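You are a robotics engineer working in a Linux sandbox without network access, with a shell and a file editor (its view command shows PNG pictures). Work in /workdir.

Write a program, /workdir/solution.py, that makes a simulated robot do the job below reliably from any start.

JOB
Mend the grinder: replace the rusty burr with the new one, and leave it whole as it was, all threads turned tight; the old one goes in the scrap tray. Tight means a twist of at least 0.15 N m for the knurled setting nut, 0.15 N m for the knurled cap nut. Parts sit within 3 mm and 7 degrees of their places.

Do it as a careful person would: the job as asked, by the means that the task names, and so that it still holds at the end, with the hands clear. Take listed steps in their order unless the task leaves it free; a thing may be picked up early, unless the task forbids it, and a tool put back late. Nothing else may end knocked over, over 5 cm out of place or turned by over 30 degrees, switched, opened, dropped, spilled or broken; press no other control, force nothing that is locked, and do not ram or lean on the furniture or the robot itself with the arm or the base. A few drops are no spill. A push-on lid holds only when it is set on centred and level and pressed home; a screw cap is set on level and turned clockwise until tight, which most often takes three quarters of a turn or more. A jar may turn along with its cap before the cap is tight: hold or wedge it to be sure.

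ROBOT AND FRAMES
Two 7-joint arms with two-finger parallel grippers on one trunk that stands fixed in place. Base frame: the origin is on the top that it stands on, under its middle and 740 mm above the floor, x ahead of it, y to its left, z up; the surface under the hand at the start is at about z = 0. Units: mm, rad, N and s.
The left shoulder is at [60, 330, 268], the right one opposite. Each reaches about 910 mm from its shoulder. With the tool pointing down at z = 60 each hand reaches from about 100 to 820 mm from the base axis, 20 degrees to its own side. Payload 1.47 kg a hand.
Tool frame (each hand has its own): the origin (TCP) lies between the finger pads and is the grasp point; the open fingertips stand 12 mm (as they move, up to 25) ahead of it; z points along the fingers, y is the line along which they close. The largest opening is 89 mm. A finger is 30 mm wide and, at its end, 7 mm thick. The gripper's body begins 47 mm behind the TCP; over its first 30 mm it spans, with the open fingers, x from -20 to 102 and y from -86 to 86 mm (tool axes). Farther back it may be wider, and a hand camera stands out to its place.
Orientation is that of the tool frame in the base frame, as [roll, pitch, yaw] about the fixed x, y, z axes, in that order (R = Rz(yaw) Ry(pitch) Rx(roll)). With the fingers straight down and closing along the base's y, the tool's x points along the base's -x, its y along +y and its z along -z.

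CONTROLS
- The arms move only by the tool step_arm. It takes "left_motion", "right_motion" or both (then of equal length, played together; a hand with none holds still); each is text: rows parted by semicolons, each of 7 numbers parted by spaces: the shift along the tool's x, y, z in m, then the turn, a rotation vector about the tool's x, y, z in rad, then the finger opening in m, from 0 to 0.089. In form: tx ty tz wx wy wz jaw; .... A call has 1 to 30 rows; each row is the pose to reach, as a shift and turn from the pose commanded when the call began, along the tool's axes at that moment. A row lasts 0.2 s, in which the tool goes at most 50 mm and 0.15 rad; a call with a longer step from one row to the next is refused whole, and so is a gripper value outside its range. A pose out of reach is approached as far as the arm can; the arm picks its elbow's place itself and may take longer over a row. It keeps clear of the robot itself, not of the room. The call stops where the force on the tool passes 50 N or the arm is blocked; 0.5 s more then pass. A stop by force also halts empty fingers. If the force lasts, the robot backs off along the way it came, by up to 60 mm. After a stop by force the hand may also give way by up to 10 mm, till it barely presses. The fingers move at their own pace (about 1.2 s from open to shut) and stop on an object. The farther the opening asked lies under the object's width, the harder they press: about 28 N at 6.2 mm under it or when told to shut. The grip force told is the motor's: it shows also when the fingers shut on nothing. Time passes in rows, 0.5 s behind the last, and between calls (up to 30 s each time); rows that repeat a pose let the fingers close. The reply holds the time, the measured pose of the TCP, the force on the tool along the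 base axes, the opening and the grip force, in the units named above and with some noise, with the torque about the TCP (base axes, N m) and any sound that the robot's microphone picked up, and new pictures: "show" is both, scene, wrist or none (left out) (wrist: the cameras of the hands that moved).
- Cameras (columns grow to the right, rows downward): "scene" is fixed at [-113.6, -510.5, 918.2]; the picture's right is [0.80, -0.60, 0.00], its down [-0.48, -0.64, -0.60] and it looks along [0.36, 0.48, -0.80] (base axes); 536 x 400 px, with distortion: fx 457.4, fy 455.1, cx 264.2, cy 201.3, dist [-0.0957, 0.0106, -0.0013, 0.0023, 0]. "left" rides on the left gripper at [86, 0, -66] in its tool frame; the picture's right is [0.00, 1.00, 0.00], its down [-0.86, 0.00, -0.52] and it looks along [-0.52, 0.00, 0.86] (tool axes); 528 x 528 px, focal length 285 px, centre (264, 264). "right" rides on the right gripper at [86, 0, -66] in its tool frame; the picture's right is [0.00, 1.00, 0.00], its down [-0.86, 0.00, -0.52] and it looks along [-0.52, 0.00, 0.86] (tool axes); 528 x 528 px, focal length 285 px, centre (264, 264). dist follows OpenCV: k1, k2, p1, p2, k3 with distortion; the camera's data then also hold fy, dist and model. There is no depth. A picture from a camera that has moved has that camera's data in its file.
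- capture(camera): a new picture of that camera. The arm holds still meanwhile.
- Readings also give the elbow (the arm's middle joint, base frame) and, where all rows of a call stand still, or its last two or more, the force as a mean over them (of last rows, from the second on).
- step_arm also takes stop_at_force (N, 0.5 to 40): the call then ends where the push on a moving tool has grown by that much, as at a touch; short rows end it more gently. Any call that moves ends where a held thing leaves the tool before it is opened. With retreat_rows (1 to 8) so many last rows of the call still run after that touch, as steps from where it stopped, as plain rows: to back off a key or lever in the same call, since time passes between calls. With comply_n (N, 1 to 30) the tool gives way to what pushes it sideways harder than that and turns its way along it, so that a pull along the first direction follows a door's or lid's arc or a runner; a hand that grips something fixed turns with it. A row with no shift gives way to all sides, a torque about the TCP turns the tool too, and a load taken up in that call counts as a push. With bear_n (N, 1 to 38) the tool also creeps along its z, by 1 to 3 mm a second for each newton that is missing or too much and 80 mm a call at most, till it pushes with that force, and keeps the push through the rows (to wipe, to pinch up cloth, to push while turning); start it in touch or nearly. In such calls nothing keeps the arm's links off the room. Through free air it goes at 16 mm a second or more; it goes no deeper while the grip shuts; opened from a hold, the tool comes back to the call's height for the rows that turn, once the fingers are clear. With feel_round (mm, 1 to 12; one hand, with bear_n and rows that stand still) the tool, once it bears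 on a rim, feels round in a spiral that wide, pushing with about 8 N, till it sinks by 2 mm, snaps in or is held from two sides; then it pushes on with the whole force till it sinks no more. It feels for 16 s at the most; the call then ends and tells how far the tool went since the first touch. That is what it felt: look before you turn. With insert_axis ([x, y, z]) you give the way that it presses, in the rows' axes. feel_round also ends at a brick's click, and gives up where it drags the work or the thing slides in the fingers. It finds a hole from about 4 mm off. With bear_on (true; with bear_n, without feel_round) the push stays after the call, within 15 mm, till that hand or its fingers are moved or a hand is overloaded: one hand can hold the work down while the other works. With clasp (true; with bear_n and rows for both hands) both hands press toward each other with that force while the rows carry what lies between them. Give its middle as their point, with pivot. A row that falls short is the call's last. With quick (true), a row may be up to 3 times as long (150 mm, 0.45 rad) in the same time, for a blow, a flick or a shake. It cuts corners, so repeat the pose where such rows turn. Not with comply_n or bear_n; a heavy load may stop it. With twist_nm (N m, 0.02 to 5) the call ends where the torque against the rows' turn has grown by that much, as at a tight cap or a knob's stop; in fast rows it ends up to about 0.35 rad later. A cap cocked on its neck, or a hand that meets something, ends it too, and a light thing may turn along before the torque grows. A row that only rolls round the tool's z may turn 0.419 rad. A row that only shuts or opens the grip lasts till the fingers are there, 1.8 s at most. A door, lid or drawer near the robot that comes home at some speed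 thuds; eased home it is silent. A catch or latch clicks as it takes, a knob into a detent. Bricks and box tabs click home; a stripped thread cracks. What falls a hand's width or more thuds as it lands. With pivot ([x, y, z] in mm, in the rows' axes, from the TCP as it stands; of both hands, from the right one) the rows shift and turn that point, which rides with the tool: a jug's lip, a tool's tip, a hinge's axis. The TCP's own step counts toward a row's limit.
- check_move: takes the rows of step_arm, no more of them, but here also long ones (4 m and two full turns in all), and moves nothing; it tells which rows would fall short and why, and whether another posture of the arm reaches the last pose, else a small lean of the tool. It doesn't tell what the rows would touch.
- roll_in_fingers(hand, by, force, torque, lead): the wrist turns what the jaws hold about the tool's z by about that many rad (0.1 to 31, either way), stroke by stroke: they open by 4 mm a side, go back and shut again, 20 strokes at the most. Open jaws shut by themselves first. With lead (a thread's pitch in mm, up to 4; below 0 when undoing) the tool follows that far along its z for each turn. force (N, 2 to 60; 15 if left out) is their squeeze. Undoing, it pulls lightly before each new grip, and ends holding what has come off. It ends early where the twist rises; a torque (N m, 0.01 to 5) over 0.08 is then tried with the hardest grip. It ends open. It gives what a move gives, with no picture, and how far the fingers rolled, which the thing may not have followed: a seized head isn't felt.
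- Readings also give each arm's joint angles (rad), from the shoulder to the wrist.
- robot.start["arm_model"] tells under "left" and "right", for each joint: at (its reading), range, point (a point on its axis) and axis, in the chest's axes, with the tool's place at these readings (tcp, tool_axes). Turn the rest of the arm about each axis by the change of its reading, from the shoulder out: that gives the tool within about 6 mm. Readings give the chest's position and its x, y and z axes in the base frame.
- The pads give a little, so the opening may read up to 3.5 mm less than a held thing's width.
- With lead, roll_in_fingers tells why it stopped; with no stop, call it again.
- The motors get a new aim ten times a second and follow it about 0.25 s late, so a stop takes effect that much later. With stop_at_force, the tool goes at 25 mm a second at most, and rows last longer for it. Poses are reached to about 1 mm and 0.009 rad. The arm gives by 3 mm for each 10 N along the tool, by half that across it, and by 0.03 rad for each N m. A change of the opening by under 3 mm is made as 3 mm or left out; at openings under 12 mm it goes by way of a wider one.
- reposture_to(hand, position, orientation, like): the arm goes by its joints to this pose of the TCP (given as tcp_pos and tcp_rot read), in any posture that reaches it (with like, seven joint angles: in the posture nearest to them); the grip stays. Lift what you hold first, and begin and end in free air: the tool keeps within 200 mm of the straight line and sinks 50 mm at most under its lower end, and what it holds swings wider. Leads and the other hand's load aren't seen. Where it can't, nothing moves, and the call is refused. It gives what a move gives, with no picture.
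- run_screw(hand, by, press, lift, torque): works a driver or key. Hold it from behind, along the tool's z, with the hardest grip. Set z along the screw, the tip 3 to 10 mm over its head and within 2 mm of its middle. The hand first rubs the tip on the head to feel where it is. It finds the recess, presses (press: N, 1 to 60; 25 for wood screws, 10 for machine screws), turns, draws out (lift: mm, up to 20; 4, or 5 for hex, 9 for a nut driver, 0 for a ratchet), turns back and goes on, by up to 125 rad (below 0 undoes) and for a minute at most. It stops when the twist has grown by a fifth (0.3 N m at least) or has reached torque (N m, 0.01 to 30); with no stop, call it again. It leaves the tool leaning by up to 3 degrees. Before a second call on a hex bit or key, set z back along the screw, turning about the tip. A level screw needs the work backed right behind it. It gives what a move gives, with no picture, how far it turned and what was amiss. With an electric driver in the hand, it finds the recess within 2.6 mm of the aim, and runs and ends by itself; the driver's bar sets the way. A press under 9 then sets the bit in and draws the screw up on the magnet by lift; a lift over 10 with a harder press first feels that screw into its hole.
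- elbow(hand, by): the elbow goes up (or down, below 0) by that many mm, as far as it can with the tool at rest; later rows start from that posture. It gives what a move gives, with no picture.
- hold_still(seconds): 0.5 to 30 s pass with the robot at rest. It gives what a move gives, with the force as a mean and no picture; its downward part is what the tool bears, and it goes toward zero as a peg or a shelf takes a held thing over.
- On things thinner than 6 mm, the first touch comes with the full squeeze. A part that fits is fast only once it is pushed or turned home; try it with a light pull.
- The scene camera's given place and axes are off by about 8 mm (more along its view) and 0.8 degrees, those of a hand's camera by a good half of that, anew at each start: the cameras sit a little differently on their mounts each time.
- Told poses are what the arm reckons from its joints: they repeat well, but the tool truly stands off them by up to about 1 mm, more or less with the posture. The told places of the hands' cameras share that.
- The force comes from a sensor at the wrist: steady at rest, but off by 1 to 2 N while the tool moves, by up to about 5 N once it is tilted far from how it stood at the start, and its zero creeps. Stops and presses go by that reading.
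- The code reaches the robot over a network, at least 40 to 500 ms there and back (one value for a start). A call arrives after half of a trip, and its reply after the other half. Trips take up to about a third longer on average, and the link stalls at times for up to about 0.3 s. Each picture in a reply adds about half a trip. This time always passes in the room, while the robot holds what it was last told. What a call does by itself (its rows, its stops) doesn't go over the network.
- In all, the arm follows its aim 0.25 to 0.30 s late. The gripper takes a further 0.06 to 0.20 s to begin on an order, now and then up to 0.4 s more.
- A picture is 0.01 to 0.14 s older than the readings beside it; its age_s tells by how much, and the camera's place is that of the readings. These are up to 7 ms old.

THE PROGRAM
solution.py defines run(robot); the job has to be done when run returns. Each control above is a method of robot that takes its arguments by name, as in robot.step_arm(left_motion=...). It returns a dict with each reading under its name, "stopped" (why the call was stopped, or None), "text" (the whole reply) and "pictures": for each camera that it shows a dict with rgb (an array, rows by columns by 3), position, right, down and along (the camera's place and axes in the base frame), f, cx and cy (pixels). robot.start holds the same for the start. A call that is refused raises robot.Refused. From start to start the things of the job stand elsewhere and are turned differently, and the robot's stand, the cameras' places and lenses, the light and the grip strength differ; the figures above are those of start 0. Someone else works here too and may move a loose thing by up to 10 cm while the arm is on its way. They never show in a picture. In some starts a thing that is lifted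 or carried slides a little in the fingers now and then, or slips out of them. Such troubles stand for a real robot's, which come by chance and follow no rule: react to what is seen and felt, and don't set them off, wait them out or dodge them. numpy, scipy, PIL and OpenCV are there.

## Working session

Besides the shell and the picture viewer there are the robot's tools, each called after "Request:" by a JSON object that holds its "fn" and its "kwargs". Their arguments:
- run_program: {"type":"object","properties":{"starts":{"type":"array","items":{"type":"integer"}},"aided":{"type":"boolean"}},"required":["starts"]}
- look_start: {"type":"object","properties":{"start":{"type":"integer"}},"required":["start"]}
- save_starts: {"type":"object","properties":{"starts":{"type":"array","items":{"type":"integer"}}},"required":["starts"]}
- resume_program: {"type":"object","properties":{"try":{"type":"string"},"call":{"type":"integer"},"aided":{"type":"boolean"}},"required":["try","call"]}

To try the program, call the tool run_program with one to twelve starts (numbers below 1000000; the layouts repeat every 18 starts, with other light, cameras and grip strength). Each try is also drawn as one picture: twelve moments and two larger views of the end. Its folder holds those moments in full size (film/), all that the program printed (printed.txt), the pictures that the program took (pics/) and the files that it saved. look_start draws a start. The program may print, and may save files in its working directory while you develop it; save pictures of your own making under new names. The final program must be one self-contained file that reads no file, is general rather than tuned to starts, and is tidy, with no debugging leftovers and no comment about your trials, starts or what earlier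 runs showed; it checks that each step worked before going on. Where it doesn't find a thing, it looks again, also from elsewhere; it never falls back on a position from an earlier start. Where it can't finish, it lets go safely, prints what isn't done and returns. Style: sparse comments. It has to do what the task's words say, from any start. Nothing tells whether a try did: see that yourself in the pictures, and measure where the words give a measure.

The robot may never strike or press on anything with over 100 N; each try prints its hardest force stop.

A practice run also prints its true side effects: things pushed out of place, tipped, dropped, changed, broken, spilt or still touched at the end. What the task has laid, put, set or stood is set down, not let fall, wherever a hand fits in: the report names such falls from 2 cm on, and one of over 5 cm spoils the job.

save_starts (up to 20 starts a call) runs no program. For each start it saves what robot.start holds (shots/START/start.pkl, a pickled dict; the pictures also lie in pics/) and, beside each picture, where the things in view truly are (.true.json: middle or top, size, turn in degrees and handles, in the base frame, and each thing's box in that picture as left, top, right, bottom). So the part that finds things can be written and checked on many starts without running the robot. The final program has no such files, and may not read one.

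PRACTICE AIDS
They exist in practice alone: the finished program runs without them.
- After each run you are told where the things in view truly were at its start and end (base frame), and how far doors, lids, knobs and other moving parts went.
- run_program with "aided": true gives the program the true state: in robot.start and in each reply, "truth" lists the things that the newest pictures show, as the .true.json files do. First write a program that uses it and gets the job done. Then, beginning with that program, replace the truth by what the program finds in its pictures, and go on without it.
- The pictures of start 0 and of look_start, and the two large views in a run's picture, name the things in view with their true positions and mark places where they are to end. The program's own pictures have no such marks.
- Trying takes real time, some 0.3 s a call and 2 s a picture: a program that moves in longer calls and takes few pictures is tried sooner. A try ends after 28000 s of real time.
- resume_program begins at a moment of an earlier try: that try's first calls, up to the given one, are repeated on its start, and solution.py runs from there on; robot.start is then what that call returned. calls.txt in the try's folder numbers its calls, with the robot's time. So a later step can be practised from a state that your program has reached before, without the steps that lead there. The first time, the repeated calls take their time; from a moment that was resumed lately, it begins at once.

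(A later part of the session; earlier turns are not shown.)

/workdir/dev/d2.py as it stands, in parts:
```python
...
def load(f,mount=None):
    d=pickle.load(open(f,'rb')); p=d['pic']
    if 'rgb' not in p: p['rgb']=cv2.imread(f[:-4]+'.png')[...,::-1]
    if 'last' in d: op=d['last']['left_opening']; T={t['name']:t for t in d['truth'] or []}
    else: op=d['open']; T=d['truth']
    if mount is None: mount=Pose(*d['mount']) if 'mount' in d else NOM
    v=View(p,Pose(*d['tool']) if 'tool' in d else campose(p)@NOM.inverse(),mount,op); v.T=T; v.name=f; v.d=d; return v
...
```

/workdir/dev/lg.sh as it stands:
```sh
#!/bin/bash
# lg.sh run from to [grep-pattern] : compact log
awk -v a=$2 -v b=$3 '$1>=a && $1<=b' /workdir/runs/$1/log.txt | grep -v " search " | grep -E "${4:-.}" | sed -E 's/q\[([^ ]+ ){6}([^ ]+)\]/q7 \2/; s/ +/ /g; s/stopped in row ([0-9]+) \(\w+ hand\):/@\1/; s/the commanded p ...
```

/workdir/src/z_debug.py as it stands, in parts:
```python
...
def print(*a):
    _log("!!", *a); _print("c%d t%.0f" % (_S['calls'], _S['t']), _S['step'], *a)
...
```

View /workdir/runs/012_start8/film.png

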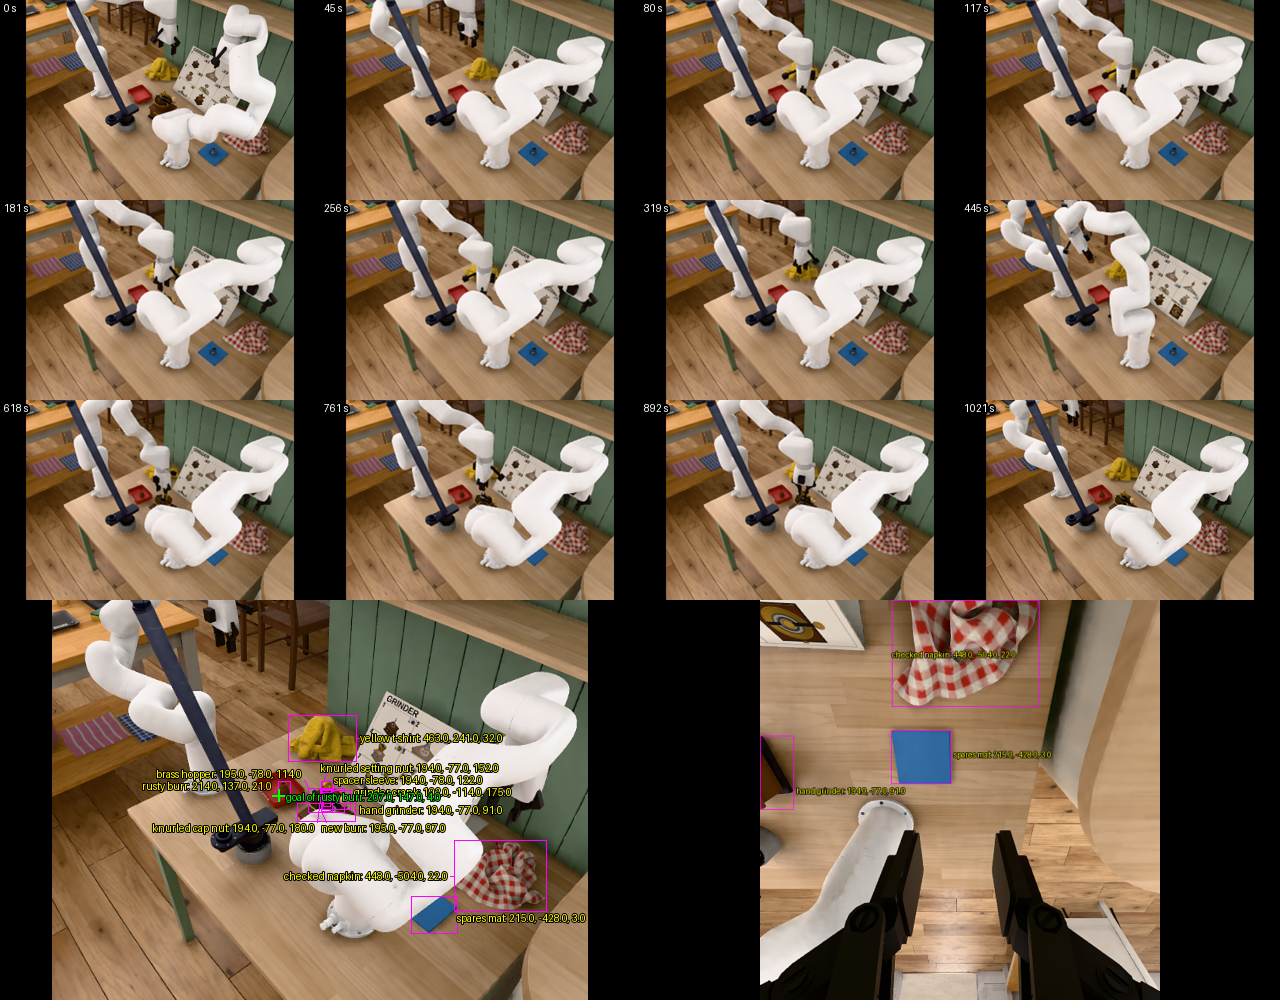

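```bash
cd /workdir; for s in 8 11 17; do echo == $s; grep -E "note_yaw|check_grinder|on_grinder|== screw_on|== unscrew" runs/012_start$s/log.txt | tail -22 | sed -E 's/ +/ /g' | cut -c1-130; done; dev/lg.sh 012_start8 300 345 "mv|==" 140 | tail -32
```

```text
== 8
 233 487.8 check_grinder [194.3 -78.1 0. ] y5.1 t0.0 TRUE[[194.0, -77.0] y-84.0 t0 z[0.0, 181.0]]
 239 502.1 check_grinder [194.4 -78.1 0. ] y5.1 t0.0 TRUE[[194.0, -77.0] y-84.0 t0 z[0.0, 181.0]]
 239 502.1 on_grinder new burr 79.0 TRUE[[195.0, -77.0] y72.0 t0 z[80.0, 114.0]]
 289 570.8 check_grinder [193.9 -76.9 0. ] y5.4 t0.0 TRUE[[194.0, -77.0] y-84.0 t0 z[0.0, 181.0]]
 295 582.6 check_grinder [193.8 -77. 0. ] y5.5 t0.0 TRUE[[194.0, -77.0] y-84.0 t0 z[0.0, 181.0]]
 295 582.6 on_grinder spacer sleeve 113.0 TRUE[[194.0, -78.0] y-95.0 t0 z[114.0, 130.0]]
 307 598.0 check_grinder [194. -77.7 0. ] y5.5 t0.0 TRUE[[194.0, -77.0] y-84.0 t0 z[0.0, 181.0]]
 312 609.5 check_grinder [194.2 -76.9 0. ] y5.5 t0.0 TRUE[[194.0, -77.0] y-84.0 t0 z[0.0, 181.0]]
 312 609.5 on_grinder hopper 79.0 TRUE[[195.0, -78.0] y-84.0 t0 z[80.0, 147.0]]
 312 609.5 note_yaw hopper -84.2 TRUE[[195.0, -78.0] y-84.0 t0 z[80.0, 147.0]]
 326 628.6 check_grinder [194.2 -77.8 0. ] y5.4 t0.0 TRUE[[194.0, -77.0] y-84.0 t0 z[0.0, 181.0]]
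 329 636.3 == screw_on setting nut
 354 720.4 check_grinder [194.5 -77.9 0. ] y5.4 t0.0 TRUE[[194.0, -77.0] y-84.0 t0 z[0.0, 181.0]]
 354 720.4 on_grinder setting nut 146.0 TRUE[[194.0, -77.0] y-34.0 t0 z[147.0, 158.0]]
 365 737.1 check_grinder [194.4 -77.8 0. ] y5.4 t0.0 TRUE[[194.0, -77.0] y-84.0 t0 z[0.0, 181.0]]
 370 745.5 check_grinder [194.2 -78. 0. ] y5.4 t0.0 TRUE[[194.0, -77.0] y-84.0 t0 z[0.0, 181.0]]
 370 745.5 on_grinder crank 159.5 TRUE[[198.0, -115.0] y-83.0 t8 z[149.0, 197.0]]
 370 745.5 note_yaw crank -83.8 TRUE[[198.0, -115.0] y-83.0 t8 z[149.0, 197.0]]
 380 760.8 check_grinder [194.4 -77.8 0. ] y5.5 t0.0 TRUE[[194.0, -77.0] y-84.0 t0 z[0.0, 181.0]]
 383 767.1 == screw_on cap nut
 530 1013.3 check_grinder [194.6 -77.2 0. ] y5.0 t0.0 TRUE[[194.0, -77.0] y-84.0 t0 z[0.0, 181.0]]
 530 1013.3 on_grinder cap nut 170.0 TRUE[[194.0, -77.0] y-68.0 t0 z[170.0, 190.0]]
== 11
 209 421.8 check_grinder [159.8 26.9 0. ] y31.0 t0.0 TRUE[[159.0, 28.0] y-59.0 t0 z[0.0, 181.0]]
 218 439.3 check_grinder [159.8 27. 0. ] y30.7 t0.0 TRUE[[159.0, 28.0] y-59.0 t0 z[0.0, 181.0]]
 218 439.3 on_grinder new burr 81.0 TRUE[[159.0, 28.0] y82.0 t0 z[80.0, 114.0]]
 228 453.8 check_grinder [159.5 26.7 0. ] y30.4 t0.0 TRUE[[159.0, 28.0] y-59.0 t0 z[0.0, 181.0]]
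 234 465.4 check_grinder [159.5 26.8 0. ] y30.4 t0.0 TRUE[[159.0, 28.0] y-59.0 t0 z[0.0, 181.0]]
 234 465.4 on_grinder spacer sleeve 113.5 TRUE[[159.0, 28.0] y-49.0 t0 z[114.0, 130.0]]
 243 481.1 check_grinder [159.3 26.4 0. ] y30.3 t0.0 TRUE[[159.0, 28.0] y-59.0 t0 z[0.0, 181.0]]
 254 499.4 check_grinder [159.7 26.9 0. ] y30.4 t0.0 TRUE[[159.0, 28.0] y-59.0 t0 z[0.0, 181.0]]
 254 499.4 on_grinder hopper 79.5 TRUE[[160.0, 28.0] y-59.0 t0 z[80.0, 147.0]]
 254 499.4 note_yaw hopper -59.6 TRUE[[160.0, 28.0] y-59.0 t0 z[80.0, 147.0]]
 266 516.6 check_grinder [159.8 26.8 0. ] y30.3 t0.0 TRUE[[159.0, 28.0] y-59.0 t0 z[0.0, 181.0]]
 269 524.1 == screw_on setting nut
 304 620.7 check_grinder [160.3 26.9 0. ] y30.4 t0.0 TRUE[[159.0, 28.0] y-60.0 t0 z[0.0, 181.0]]
 304 620.7 on_grinder setting nut 148.0 TRUE[[159.0, 28.0] y133.0 t0 z[147.0, 158.0]]
 326 689.9 check_grinder [160.2 26.5 0. ] y30.1 t0.0 TRUE[[159.0, 28.0] y-60.0 t0 z[0.0, 181.0]]
 340 708.1 check_grinder [160.3 26.6 0. ] y30.1 t0.0 TRUE[[159.0, 28.0] y-60.0 t0 z[0.0, 181.0]]
 340 708.1 on_grinder crank 160.5 TRUE[[178.0, -5.0] y-60.0 t7 z[149.0, 196.0]]
 340 708.1 note_yaw crank -60.3 TRUE[[178.0, -5.0] y-60.0 t7 z[149.0, 196.0]]
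 353 722.7 check_grinder [160.2 26.6 0. ] y29.6 t0.0 TRUE[[159.0, 28.0] y-60.0 t0 z[0.0, 181.0]]
 356 729.4 == screw_on cap nut
 543 1015.7 check_grinder [162.1 26. 0. ] y27.1 t0.0 TRUE[[161.0, 28.0] y-63.0 t0 z[0.0, 181.0]]
 543 1015.7 on_grinder cap nut 169.0 TRUE[[161.0, 28.0] y75.0 t0 z[170.0, 190.0]]
== 17
 236 458.8 check_grinder [ 256.5 -217.7 0. ] y72.7 t0.0 TRUE[[256.0, -217.0] y-17.0 t0 z[0.0, 181.0]]
 242 473.2 check_grinder [ 256.3 -217.6 0. ] y72.5 t0.0 TRUE[[256.0, -217.0] y-17.0 t0 z[0.0, 181.0]]
 242 473.2 on_grinder new burr 80.0 TRUE[[256.0, -217.0] y75.0 t0 z[80.0, 114.0]]
 258 501.9 check_grinder [ 255.2 -217.2 0. ] y73.8 t0.0 TRUE[[256.0, -217.0] y-17.0 t0 z[0.0, 181.0]]
 264 513.6 check_grinder [ 254.7 -216.9 0. ] y73.6 t0.0 TRUE[[256.0, -217.0] y-17.0 t0 z[0.0, 181.0]]
 264 513.6 on_grinder spacer sleeve 114.0 TRUE[[256.0, -218.0] y-57.0 t0 z[114.0, 130.0]]
 273 528.4 check_grinder [ 255.3 -217.1 0. ] y73.3 t0.0 TRUE[[256.0, -217.0] y-17.0 t0 z[0.0, 181.0]]
 278 539.5 check_grinder [ 254.8 -216.8 0. ] y73.4 t0.0 TRUE[[256.0, -217.0] y-17.0 t0 z[0.0, 181.0]]
 278 539.5 on_grinder hopper 80.0 TRUE[[255.0, -218.0] y-17.0 t0 z[80.0, 147.0]]
 278 539.5 note_yaw hopper -17.0 TRUE[[255.0, -218.0] y-17.0 t0 z[80.0, 147.0]]
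 288 555.4 check_grinder [ 254.4 -217.6 0. ] y73.2 t0.0 TRUE[[256.0, -217.0] y-17.0 t0 z[0.0, 181.0]]
 291 562.9 == screw_on setting nut
 323 658.5 check_grinder [ 254.1 -217. 0. ] y73.4 t0.0 TRUE[[256.0, -217.0] y-17.0 t0 z[0.0, 181.0]]
 323 658.5 on_grinder setting nut 146.0 TRUE[[256.0, -217.0] y-83.0 t0 z[147.0, 158.0]]
 354 710.7 check_grinder [ 254.5 -217.5 0. ] y73.5 t0.0 TRUE[[256.0, -217.0] y-17.0 t0 z[0.0, 181.0]]
 359 718.6 check_grinder [ 254.3 -217.2 0. ] y73.5 t0.0 TRUE[[256.0, -217.0] y-17.0 t0 z[0.0, 181.0]]
 359 718.6 on_grinder crank 158.0 TRUE[[292.0, -228.0] y-17.0 t8 z[149.0, 196.0]]
 359 718.6 note_yaw crank -16.7 TRUE[[292.0, -228.0] y-17.0 t8 z[149.0, 196.0]]
 373 738.2 check_grinder [ 254.7 -217.4 0. ] y72.9 t0.0 TRUE[[256.0, -217.0] y-17.0 t0 z[0.0, 181.0]]
 376 744.4 == screw_on cap nut
 415 851.5 check_grinder [ 254. -217.5 0. ] y73.1 t0.0 TRUE[[255.0, -217.0] y-17.0 t0 z[0.0, 181.0]]
 415 851.5 on_grinder cap nut 169.5 TRUE[[255.0, -217.0] y3.0 t0 z[170.0, 190.0]]
 312 609.5 == pick_up setting nut
 314 611.9 mv l 1 [-0. 0. -0.1] 0.00 -> [195,-77.9,232.4] q7 -0.18 F [-0.4 -0.7 0.1] Tz 0.0 o 51.3 
 315 613.4 mv l 4 [0. 0. 0.] -1.47 -> [194.8,-78.2,232.6] q7 1.27 F [-0.2 -0.6 -0.1] Tz 0.02 o 51.7 
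 316 616.1 mv l 10 [94.6 -117.7 160.6] -0.00 -> [289.8,40.4,71.7] q7 0.92 F [-0.5 -0.8 0. ] Tz 0.0 o 51.3 
 318 617.8 mv l 4 [-0.4 0.1 0. ] -0.00 -> [289.1,39.2,71.5] q7 0.92 F [-0.4 -0.7 0.1] Tz 0.01 o 51.7 
 319 620.2 mv l 9 [0. -0.1 44.9] -0.00 -> [289.4,39.7,26.9] q7 0.81 F [-0.2 -0.9 0.2] Tz 0.01 o 51.3 
 320 622.1 mv l 3 [0. 0. 0.] 0.00 -> [289.4,39.7,27] q7 0.81 F [-0.3 -0.6 0.4] Tz 0.02 o 31.2 
 321 623.1 mv l 2 [-0. 0. -15.] 0.00 -> [289.4,39.7,42] q7 0.85 F [-0.3 -1. -0.9] Tz 0.0 o 31.2 
 321 623.1 == slip_on setting nut
 323 625.0 mv l 5 [-0.1 0.2 -191.1] 0.00 -> [289.3,39.8,232.7] q7 1.04 F [-0.3 -0.9 -1. ] Tz 0.01 o 31.2 
 324 626.6 mv l 5 [0. 0. 0.] 1.85 -> [289.2,39.3,232.9] q7 -0.67 F [-0.3 -0.8 -0.7] Tz 0.0 o 31.2 
 325 628.6 mv l 7 [138.7 59. 0.1] -0.00 -> [193.6,-77.7,232.9] q7 -0.52 F [-0.7 -1.1 -0.7] Tz 0.01 o 31.2 
 327 631.9 mv l 9 [0. 0. 0.] -3.32 -> [193.6,-77.4,233.4] q7 2.76 F [-0.1 -0.8 -0.8] Tz 0.0 o 31.2 
 328 633.3 mv l 4 [-0. 0.1 21.1] 0.00 -> [194.1,-78,211.8] q7 2.76 F [-0.2 -1. -0.9] Tz 0.01 o 31.2 
 329 636.3 mv l 12 [-0. 0. 35.] 0.00 -> [194,-77.3,183] q7 2.75 F [-0.8 -0.7 0.5] Tz 0.01 o 31.2 @12 touch
 329 636.3 == screw_on setting nut
 330 641.5 mv l 23 [-0.2 -0.2 1.3] 5.55 -> [194,-77.3,181.8] q7 -2.79 F [0.7 2. 0.9] Tz 0.04 o 31.2 
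 331 643.0 mv l 4 [0. 0. -1.2] 0.00 -> [193.9,-77.4,181.8] q7 -2.78 F [1.3 1. -1.4] Tz 0.0 o 31.2 
 332 644.4 mv l 4 [0. 0. -1.2] 0.00 -> [193.9,-77.4,181.8] q7 -2.78 F [2.1 -0.9 -5.6] Tz 0.0 o 31.2 
 333 649.5 mv l 20 [-0.4 0.2 2.2] -5.58 -> [194,-77.7,182.1] q7 2.77 F [-0. -0.7 -0.1] Tz 0.0 o 41.0 
 334 651.1 mv l 3 [0. 0. 0.] 0.00 -> [194,-77.7,182.2] q7 2.77 F [-0.1 -0.9 -0. ] Tz 0.0 o 31.9 
 335 656.4 mv l 23 [0. 0. 1.3] 5.58 -> [194.2,-77.6,180.5] q7 -2.77 F [-0.1 0. 0.2] Tz 0.02 o 31.9 
 336 661.4 mv l 20 [-0.1 0. 0. ] -5.57 -> [194.1,-78,180.5] q7 2.77 F [-0.3 -0.7 0. ] Tz 0.01 o 40.7 
 337 663.2 mv l 3 [0. 0. 0.] 0.00 -> [193.9,-78,180.5] q7 2.77 F [-0.8 -0.6 0.2] Tz 0.01 o 31.5 
 338 668.5 mv l 23 [0. 0. 1.3] 5.57 -> [194.5,-77.6,179.4] q7 -2.78 F [-0.1 -0.4 0.1] Tz -0.01 o 31.5 
 339 673.5 mv l 20 [0. 0. 0.] -5.58 -> [194,-78,179.4] q7 2.78 F [-0.4 -0.6 0.1] Tz 0.01 o 40.7 
 340 675.4 mv l 3 [0. 0. 0.] 0.00 -> [194.1,-77.9,179.5] q7 2.78 F [-0.3 -0.4 0.3] Tz 0.01 o 31.2 
 341 680.6 mv l 23 [0. 0. 1.3] 5.58 -> [194.5,-78,178] q7 -2.78 F [0.2 -0.6 0.1] Tz -0.01 o 31.2 
 342 685.4 mv l 20 [0.1 0.1 0. ] -5.58 -> [194.3,-77.8,178] q7 2.78 F [-0.5 -0.6 -0. ] Tz 0.0 o 41.0 
 343 687.3 mv l 3 [0. 0. 0.] 0.00 -> [194.1,-77.8,178] q7 2.78 F [-1.1 -0.6 0.2] Tz 0.0 o 31.9 
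 344 692.6 mv l 23 [0. 0. 1.3] 5.58 -> [194.3,-77.7,176.6] q7 -2.77 F [-0.6 -0.5 0. ] Tz 0.01 o 31.9 
 345 697.7 mv l 20 [-0. -0. -0.] -5.58 -> [194.4,-78.6,176.6] q7 2.77 F [-0.2 -0.8 0.1] Tz 0.01 o 40.7 
```

```bash
cd /workdir; f(){ dev/lg.sh $1 $2 $3 "mv" 170 | sed -E 's/mv l //; s/\[0\. 0\. 0\.\] //; s/the torque grew by the amount asked;/TW/' | cut -c1-120; }; echo nut8; f 012_start8 347 352; echo cap8; f 012_start8 398 420; echo cap17; f 012_start17 392 413; echo nut17;  f 012_start17 310 321; echo cap11; f 012_start11 372 392
```

```text
nut8
 347 704.5 23 [0. 0. 1.3] 5.57 -> [194.2,-77.4,175.4] q7 -2.77 F [-0.3 -1. 0. ] Tz -0.01 o 31.2 
 348 709.8 20 [0.1 0.1 0. ] -5.57 -> [194.2,-77.9,175.1] q7 2.79 F [-0.2 -0.7 0.2] Tz 0.01 o 41.0 
 349 711.6 3 0.00 -> [194,-77.9,175.2] q7 2.79 F [-0.8 -0.7 0.3] Tz 0.0 o 31.5 
 350 716.3 23 [0. 0. 1.3] 5.59 -> [194.6,-77.2,174.1] q7 -1.65 F [-0.2 -0.3 -0.2] Tz -0.18 o 30.8 @20 TW 
 351 717.5 3 0.06 -> [195,-77.2,174.1] q7 -1.70 F [-0.1 -0.5 -0.1] Tz 0.32 o 31.2 
 352 719.1 3 0.00 -> [195,-77.2,174] q7 -1.70 F [-0.2 -0.7 -0.2] Tz 0.01 o 49.0 
cap8
 398 822.9 23 [0. 0. 1.1] 5.58 -> [194.4,-77.7,198.6] q7 -2.78 F [-0.4 -0.4 -0.1] Tz 0.01 o 25.1 
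 399 828.0 20 [-0.1 -0. 0. ] -5.58 -> [194.4,-78.8,198.8] q7 2.77 F [-0.6 -0.6 0. ] Tz 0.0 o 34.6 
 400 829.6 3 0.00 -> [194,-78.7,198.9] q7 2.77 F [-1.6 -2. 0. ] Tz -0.01 o 25.8 
 401 834.8 23 [0. 0. 1.1] 5.57 -> [194.9,-78.2,197.6] q7 -2.77 F [2.1 -2.4 0. ] Tz 0.04 o 25.8 
 402 839.7 20 [0.2 0.1 -0. ] -5.57 -> [194.4,-77.1,198.3] q7 2.77 F [-0.5 -0.7 -0. ] Tz 0.01 o 35.3 
 403 841.3 3 0.00 -> [194.2,-77.1,198.3] q7 2.77 F [-1.1 -0.6 -0.1] Tz 0.0 o 25.5 
 404 846.0 23 [0. 0. 1.1] 5.57 -> [194.6,-77.1,197.3] q7 -1.79 F [-0.5 0.3 0.2] Tz -0.05 o 25.1 @21 TW 
 405 847.3 3 0.06 -> [194.7,-77.1,197.2] q7 -1.84 F [-0.5 -0.5 0.1] Tz 0.1 o 25.1 
 406 848.5 3 0.06 -> [194.7,-77.1,197.2] q7 -1.90 F [-0.4 -0.5 -0.1] Tz 0.1 o 25.1 
 407 849.7 3 0.06 -> [194.7,-77.1,197.2] q7 -1.96 F [-0.9 -0.7 0.3] Tz 0.18 o 25.1 
 408 851.0 3 0.06 -> [194.8,-77.2,197.2] q7 -2.02 F [-0.6 -0.9 0.2] Tz 0.21 o 25.1 
 409 852.2 3 0.06 -> [194.8,-77.3,197.2] q7 -2.08 F [-0.3 -1. 0.2] Tz 0.24 o 25.1 
 410 853.4 3 0.06 -> [194.9,-77.3,197.2] q7 -2.15 F [-0.6 -0.8 0. ] Tz 0.18 o 25.5 
 411 854.7 3 0.06 -> [194.9,-77.4,197.2] q7 -2.20 F [-0.6 -0.9 0.3] Tz 0.15 o 25.5 
 412 855.9 3 0.06 -> [195,-77.5,197.2] q7 -2.26 F [-0.6 -0.8 0.1] Tz 0.18 o 25.8 
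 413 857.1 3 0.06 -> [194.5,-77.3,197.2] q7 -2.33 F [-1.3 -0.7 0.2] Tz 0.15 o 25.8 
 414 858.4 3 0.06 -> [194.4,-77.3,197.1] q7 -2.38 F [-0.6 -1.1 0.1] Tz 0.13 o 25.8 
 415 859.6 3 0.06 -> [194.4,-77.3,197.1] q7 -2.44 F [-0.6 -0.9 0.3] Tz 0.11 o 25.8 
 416 860.9 3 0.06 -> [194.4,-77.3,197.1] q7 -2.51 F [-0.7 -0.9 0.2] Tz 0.09 o 25.5 
 417 862.1 3 0.06 -> [194.4,-77.3,197.1] q7 -2.57 F [-0.6 -0.6 0.3] Tz 0.08 o 25.1 
 418 863.3 3 0.06 -> [194.4,-77.4,197.1] q7 -2.62 F [-0.7 -0.7 0. ] Tz 0.18 o 25.1 
 419 864.6 3 0.06 -> [194.5,-77.5,197.1] q7 -2.68 F [-0.7 -1. 0.1] Tz 0.29 o 25.5 
 420 865.8 3 0.06 -> [194.5,-77.5,197.1] q7 -2.74 F [-0.6 -0.6 0. ] Tz 0.27 o 25.5 
cap17
 392 808.4 22 [0. 0. 1.1] 5.38 -> [255.1,-216.8,200.5] q7 -2.58 F [1.2 2.9 -0.3] Tz 0.03 o 25.2 
 393 813.4 20 [0. -0.1 0. ] -5.38 -> [254.3,-217.7,200.4] q7 2.57 F [0.2 -0.2 -0. ] Tz 0.01 o 34.4 
 394 815.1 3 0.00 -> [254.8,-217.7,200.4] q7 2.57 F [0.9 -0.6 0.1] Tz 0.01 o 25.6 
 395 820.1 22 [0. 0. 1.1] 5.37 -> [255.1,-217.2,199] q7 -2.57 F [0.6 2.7 -0.3] Tz 0.02 o 25.2 
 396 825.1 20 [0.1 0.1 -0. ] -5.37 -> [255.1,-217.7,198.9] q7 2.57 F [-0.1 -0.5 0.1] Tz 0.01 o 34.4 
 397 826.7 3 0.00 -> [255,-217.6,198.9] q7 2.57 F [-0.2 -0.5 0. ] Tz 0.01 o 26.0 
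 398 831.6 22 [0. 0. 1.1] 5.37 -> [254.6,-216.8,198.6] q7 -2.18 F [1.1 0.7 0. ] Tz -0.11 o 25.2 @22 TW 
 399 832.9 3 0.06 -> [254.6,-216.8,198.5] q7 -2.22 F [0.8 0.4 -0.1] Tz 0.11 o 25.2 
 400 834.1 3 0.06 -> [254.6,-216.8,198.5] q7 -2.28 F [0. 0.2 0.3] Tz 0.08 o 25.2 
 401 835.3 3 0.06 -> [254.6,-216.8,198.5] q7 -2.33 F [-0.5 -0.6 0.4] Tz 0.16 o 25.2 
 402 836.5 3 0.06 -> [254.6,-216.7,198.5] q7 -2.39 F [-0.3 -1.1 -0. ] Tz 0.21 o 25.2 
 403 837.7 3 0.06 -> [254.6,-216.7,198.5] q7 -2.44 F [-0.3 -0.2 0.1] Tz 0.23 o 25.2 
 404 839.0 3 0.06 -> [254.6,-216.7,198.5] q7 -2.50 F [-0.2 -0.7 0.1] Tz 0.16 o 25.6 
 405 840.2 3 0.06 -> [254.6,-216.6,198.5] q7 -2.56 F [-0.2 -0.7 0.3] Tz 0.15 o 25.6 
 406 841.4 3 0.06 -> [254.6,-216.7,198.5] q7 -2.62 F [-0.4 -0.8 0.2] Tz 0.24 o 26.0 
 407 842.6 3 0.06 -> [254.6,-216.6,198.4] q7 -2.67 F [-0.5 -0.4 0.2] Tz 0.22 o 26.0 
 408 843.9 3 0.06 -> [254.6,-216.5,198.4] q7 -2.73 F [0. 0.2 0.1] Tz 0.1 o 26.0 
 409 845.1 3 0.06 -> [254.6,-216.5,198.4] q7 -2.78 F [-0.1 -0.8 -0.1] Tz 0.12 o 25.6 
 410 846.3 3 0.06 -> [254.7,-216.5,198.4] q7 -2.84 F [0.1 -0.4 0. ] Tz 0.03 o 25.6 
 411 847.5 3 0.06 -> [254.7,-216.5,198.4] q7 -2.89 F [0.3 0.1 -0.1] Tz 0.1 o 25.2 
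 412 848.7 3 0.06 -> [254.7,-216.5,198.4] q7 -2.95 F [-0.3 -0.4 0.3] Tz 0.32 o 25.2 
 413 850.5 3 0.00 -> [254.8,-216.5,198.4] q7 -2.95 F [0.1 -0.2 0.4] Tz 0.0 o 43.6 
nut17
 310 635.0 20 [0. -0.1 0. ] -5.36 -> [253.8,-217.3,174.9] q7 2.55 F [-0.5 0.1 0.1] Tz 0.0 o 40.8 
 311 636.8 3 0.00 -> [254.9,-217.8,175.2] q7 2.55 F [1.1 -0.4 0. ] Tz 0.02 o 31.2 
 312 641.8 22 [0. 0. 1.3] 5.35 -> [255.5,-217.5,173.8] q7 -2.55 F [2.2 2. 0. ] Tz 0.02 o 31.2 
 313 646.6 20 [-0. -0. 0.] -5.35 -> [254,-217.9,173.8] q7 2.56 F [-0.3 -0.2 -0.1] Tz 0.0 o 41.2 
 314 648.4 3 0.00 -> [254.9,-217.8,174.1] q7 2.56 F [1.2 -0.8 -0.1] Tz 0.0 o 31.6 
 315 649.5 22 [0. 0. 1.3] 5.36 -> [254.8,-217.4,174] q7 2.33 F [2.4 -1.3 -0.2] Tz -0.07 o 30.8 @3 TW 
 316 650.8 3 0.06 -> [254.8,-217.4,174] q7 2.28 F [0.6 -0.2 -0.4] Tz 0.11 o 30.8 
 317 652.0 3 0.06 -> [254.7,-217.4,174] q7 2.22 F [-0.6 0.1 0.1] Tz 0.24 o 30.8 
 318 653.2 3 0.06 -> [254.7,-217.3,174] q7 2.17 F [-0.2 -0.4 0.1] Tz 0.24 o 30.8 
 319 654.4 3 0.06 -> [254.7,-217.4,174] q7 2.11 F [-0.3 -0.1 -0.1] Tz 0.27 o 31.2 
 320 655.6 3 0.06 -> [254.7,-217.3,174] q7 2.06 F [-0.7 0.1 0.5] Tz 0.38 o 31.2 
 321 657.2 3 0.00 -> [254.9,-217.2,173.9] q7 2.05 F [-0.1 0.2 0.3] Tz 0.0 o 49.2 
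cap11
 372 786.0 19 [0.1 0.1 -0. ] -4.96 -> [159.9,26.5,199.6] q7 2.15 F [-0.1 0.1 -0.1] Tz 0.0 o 34.4 
 373 787.6 3 0.00 -> [159.9,26.5,199.6] q7 2.15 F [-0.1 0.1 0.1] Tz 0.0 o 26.0 
 374 792.6 20 [0. 0. 1.] 4.96 -> [161,27.6,198.4] q7 -2.15 F [1.7 3.4 1.5] Tz 0.02 o 26.0 
 375 797.5 19 [-0.1 0.1 0. ] -4.95 -> [160.6,26.3,198.5] q7 2.15 F [-0. -0. 0.] Tz 0.0 o 35.2 
 376 799.3 3 0.00 -> [160.3,26.2,198.5] q7 2.15 F [-0.9 -0.1 0.1] Tz -0.01 o 25.6 
 377 803.9 20 [0. 0. 1.] 4.95 -> [161.1,27.9,197.6] q7 -2.16 F [1.8 2.3 -0.2] Tz 0.01 o 25.2 
 378 808.5 19 [0.1 0.1 -0. ] -4.96 -> [160.3,26.5,198] q7 2.16 F [-0.2 0.3 -0.2] Tz 0.0 o 34.4 
 379 810.3 3 0.00 -> [160.3,26.5,198] q7 2.16 F [-0.1 0.3 -0.2] Tz 0.0 o 26.0 
 380 813.8 20 [0. 0. 1.] 4.96 -> [160.1,26.2,197.3] q7 -0.79 F [-0.8 -0.3 -0.2] Tz -0.13 o 25.2 @15 TW 
 381 815.0 3 0.06 -> [160,26.2,197.2] q7 -0.83 F [-0. 0.2 0.1] Tz 0.11 o 25.2 
 382 816.3 3 0.06 -> [160,26.2,197.2] q7 -0.88 F [-0.3 0.2 -0.1] Tz 0.1 o 25.2 
 383 817.5 3 0.06 -> [159.9,26.2,197.2] q7 -0.93 F [-0.5 -0.1 0.1] Tz 0.17 o 25.2 
 384 818.7 3 0.06 -> [159.8,26.2,197.2] q7 -0.98 F [-0.7 -0.1 0.1] Tz 0.23 o 25.2 
 385 819.9 3 0.06 -> [159.7,26.3,197.1] q7 -1.03 F [-0.5 0.3 0. ] Tz 0.22 o 25.2 
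 386 821.0 3 0.06 -> [159.7,26.4,197.1] q7 -1.08 F [-0.2 0.5 -0.2] Tz 0.19 o 25.6 
 387 822.2 3 0.06 -> [159.7,26.5,197.1] q7 -1.14 F [-0.4 0.4 0.1] Tz 0.14 o 26.0 
 388 823.4 3 0.06 -> [159.6,26.4,197.1] q7 -1.19 F [-0.1 0. 0.2] Tz 0.15 o 26.0 
 389 824.6 3 0.06 -> [159.6,26.8,196.7] q7 -1.24 F [-1. 0.9 0.2] Tz 0.15 o 26.0 
 390 825.8 3 0.06 -> [159.4,26.5,196.9] q7 -1.29 F [-2.7 1.4 0.2] Tz 0.14 o 26.0 
 391 826.9 3 0.06 -> [159.5,26.7,196.9] q7 -1.35 F [-3. 1.2 0.4] Tz 0.1 o 25.6 
 392 828.3 3 0.06 -> [159.4,26.8,196.9] q7 -1.41 F [-2.9 1.5 0.5] Tz 0.02 o 25.6 
```

```bash
cd /workdir; cat runs/012_start17/printed.txt runs/012_start10/printed.txt | cut -c1-150; dev/lg.sh 012_start17 324 345 . 200 | cut -c1-200; grep -m3 " check " runs/012_start10/log.txt | cut -c1-200; tail -3 runs/012_start8/calls.txt | cut -c1-200
```

```text
c94 t195 take_off setting nut the left arm fell short: out of reach
c329 t667 put_on crank the fingers met something on their way
c338 t682 put_on crank the fingers met something on their way
end t864 calls 421
c74 t163 take_off cap nut the left hand does not reach there
c87 t167 take_off cap nut the left hand does not reach there
c100 t170 take_off cap nut the left hand does not reach there
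c113 t174 take_off cap nut the left hand does not reach there
c126 t178 take_off cap nut the left hand does not reach there
c139 t181 take_off cap nut the left hand does not reach there
c152 t185 take_off cap nut the left hand does not reach there
c152 t185 take_off cap nut Not done: take off the cap nut, take off the crank, take off the setting nut, take off the hopper, take off the spacer slee
c165 t189 take_off cap nut the left hand does not reach there
c178 t192 take_off cap nut the left hand does not reach there
end t202 calls 182
 324 658.5 check left hand would fall short: row 7,8,9,10 (row 7: the arm would meet the robot's body; short by 5.0 mm and 1.658 rad; another po
 325 658.5 heading_at left crank tw 1.1 crowd 534
 326 663.5 mv l 16 [-11.2 -129.4 159.7] 1.10 -> [150.3,-140.1,72.6] q7 1.14 F [0. -0.1 0. ] Tz 0.0 o 42.4 
 327 663.5 look 042_l [150.3 -140.1 72.6]
 327 663.5 spot crank True [150.7 -140.6 0. ] y166.4 t0.0 TRUE[[115,-132] y166.0 t0 z[0,35]]
 328 665.4 mv l 4 [0.4 0.1 0. ] -0.00 -> [150.4,-140.2,72.7] q7 1.14 F [0. -0.2 0. ] Tz 0.0 o 42.4 
 329 666.9 mv l 10 [0. 0.1 45.1] 0.00 -> [150.7,-140.7,63.6] q7 1.15 F [-0.2 0.7 0.6] Tz 0.03 o 42.4 @4 touch
 329 666.9 !! the fingers met something on their way
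 329 666.9 == back_off 
 330 668.3 mv l 3 [0. 0. 0.] 0.00 -> [151.1,-140.7,64.1] q7 1.15 F [-0.6 -0.3 1.1] Tz -0.05 o 52.4 
 331 672.9 mv l 20 [-0. -0. -99.3] 0.00 -> [150.8,-140.7,163] q7 1.15 F [-0.1 0.1 -0.4] Tz 0.0 o 52.4 
 332 676.3 mv l 14 [-0. -0. -69.5] 0.00 -> [150.5,-140.5,232.4] q7 1.15 F [-0.4 0.1 -0.3] Tz 0.0 o 52.4 
 332 676.3 == put_on crank
 332 676.3 == pick_up crank
 333 676.3 check left hand would fall short: row 7,8 (row 7: the arm would meet the robot's body; short by 0.0 mm and 0.576 rad; another posture o
 334 676.3 heading_at left crank tw 1.1 crowd 541
 335 678.2 mv l 5 [0.1 -0. 160. ] 0.00 -> [150.9,-140.9,72.2] q7 1.14 F [0.1 0.1 -0.1] Tz 0.0 o 42.4 
 336 678.2 look 043_l [150.9 -140.9 72.2]
 336 678.2 spot crank True [151.1 -140.6 0. ] y166.3 t0.0 TRUE[[115,-132] y166.0 t0 z[0,35]]
 337 680.2 mv l 4 [0.3 -0.1 -0. ] 0.00 -> [151,-140,72.4] q7 1.13 F [-0.3 0.1 -0.2] Tz 0.0 o 42.4 
 338 681.5 mv l 9 [0.1 0.1 44.9] -0.00 -> [150.9,-140.6,64.6] q7 1.14 F [-0.2 0. 0. ] Tz 0.01 o 42.4 @4 touch
 338 681.5 !! the fingers met something on their way
 338 681.5 == back_off 
 339 683.1 mv l 3 [0. 0. 0.] 0.00 -> [150.9,-140.6,64.6] q7 1.14 F [-0.1 -0.1 -0.2] Tz 0.0 o 52.4 
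 340 687.7 mv l 20 [0. 0. -98.8] 0.00 -> [151,-140.5,163.2] q7 1.14 F [-0.2 -0.2 -0.1] Tz 0.0 o 52.4 
 341 691.1 mv l 14 [0.1 0.1 -69.2] -0.00 -> [150.8,-140.8,232.5] q7 1.14 F [0.1 0. -0.2] Tz 0.0 o 52.4 
 341 691.1 == put_on crank
 341 691.1 == pick_up crank
 342 691.1 heading_at left crank tw -2.0 crowd 21
 343 692.5 mv l 1 [0. 0. -0.] 0.00 -> [150.9,-140.8,232.3] q7 1.14 F [0.1 -0. -0.1] Tz -0.01 o 42.4 
 344 695.4 mv l 8 [0. 0. 0.] 3.14 -> [151.3,-141,232.5] q7 -1.98 F [-0.1 -0.3 0.3] Tz 0.0 o 42.4 
 345 697.5 mv l 7 [0.1 0.3 160. ] 0.00 -> [151.3,-139.8,72.4] q7 -1.79 F [0.1 -0.3 0. ] Tz 0.0 o 42.4 
  63  162.8 check left hand would fall short: row 8, 9, 10, 11 (row 8: the arm would meet the robot's body; short by 5.0 mm and 1.78 rad; another po
  64  162.8 check left hand would fall short: row 8, 9, 10, 11 (row 8: the arm would meet the robot's body; short by 5.0 mm and 1.85 rad; another po
  65  162.8 check left hand would fall short: row 7, 8, 9, 10 (row 7: the arm would meet the robot's body; short by 8.0 mm and 2.304 rad; another po
531 1015.9 s step_arm
532 1016.7 s step_arm
533 1021.0 s step_arm
```

```bash
cd /workdir; python3 - <<'P'
import pickle,glob,json,numpy as np
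for s in range(18):
    try: d=pickle.load(open(f'shots/{s}/start.pkl','rb'))
    except Exception as e: print(s,e); continue
    T={}
    for f in glob.glob(f'shots/{s}/pics/*.true.json'):
        j=json.load(open(f)); j=j if isinstance(j,list) else j.get('things',j)
        for t in j: T[t['name']]=t
    c=lambda n: np.array(T[n]['centre'][:2]).astype(int).tolist() if n in T else None
    print(s,'G',c('hand grinder'),'T',c('scrap tray'),'M',c('spares mat'),'eL',np.array(d['left_elbow']).astype(int).tolist(),'eR',np.array(d['right_elbow']).astype(int).tolist())
P
```

```text
0 G [170, -125] T None M [265, -378] eL [84, 305, 564] eR [31, -565, 448]
1 G [305, 129] T [306, 396] M [315, -178] eL [-15, 246, 544] eR [103, -282, 559]
2 G [179, -140] T None M [265, -378] eL [79, 301, 563] eR [27, -257, 554]
3 G [200, -173] T None M [265, -378] eL [122, 260, 551] eR [-13, -213, 531]
4 G [200, 82] T [237, 390] M None eL [-22, 230, 536] eR [104, -285, 559]
5 G [352, 159] T [256, 375] M None eL [-44, 166, 494] eR [90, -285, 560]
6 G [178, -128] T None M [265, -378] eL [97, 294, 560] eR [-19, -208, 528]
7 G [261, 95] T [260, 378] M None eL [16, 227, 544] eR [84, -295, 563]
8 G [194, -77] T [207, 147] M [215, -428] eL [32, 353, 562] eR [22, -542, 473]
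9 G [215, 86] T [264, 429] M None eL [33, 261, 557] eR [87, -287, 561]
10 G [356, 129] T [315, 352] M None eL [-25, 487, 505] eR [106, -283, 558]
11 G [159, 29] T [236, 322] M [265, -228] eL [-13, 483, 512] eR [32, -347, 564]
12 G [204, 32] T [257, 296] M None eL [42, 513, 502] eR [41, -342, 565]
13 G [177, 126] T [210, 431] M None eL [-56, 189, 503] eR [73, -308, 565]
14 G [243, -184] T [309, 141] M [315, -428] eL [103, 285, 558] eR [57, -265, 559]
15 G [191, -144] T [236, 175] M [265, -378] eL [116, 266, 552] eR [16, -228, 544]
16 G [225, -205] T [245, 178] M [265, -378] eL [110, 275, 555] eR [-19, -205, 526]
17 G [256, -217] T None M [215, -428] eL [80, 295, 563] eR [-33, -168, 500]
```

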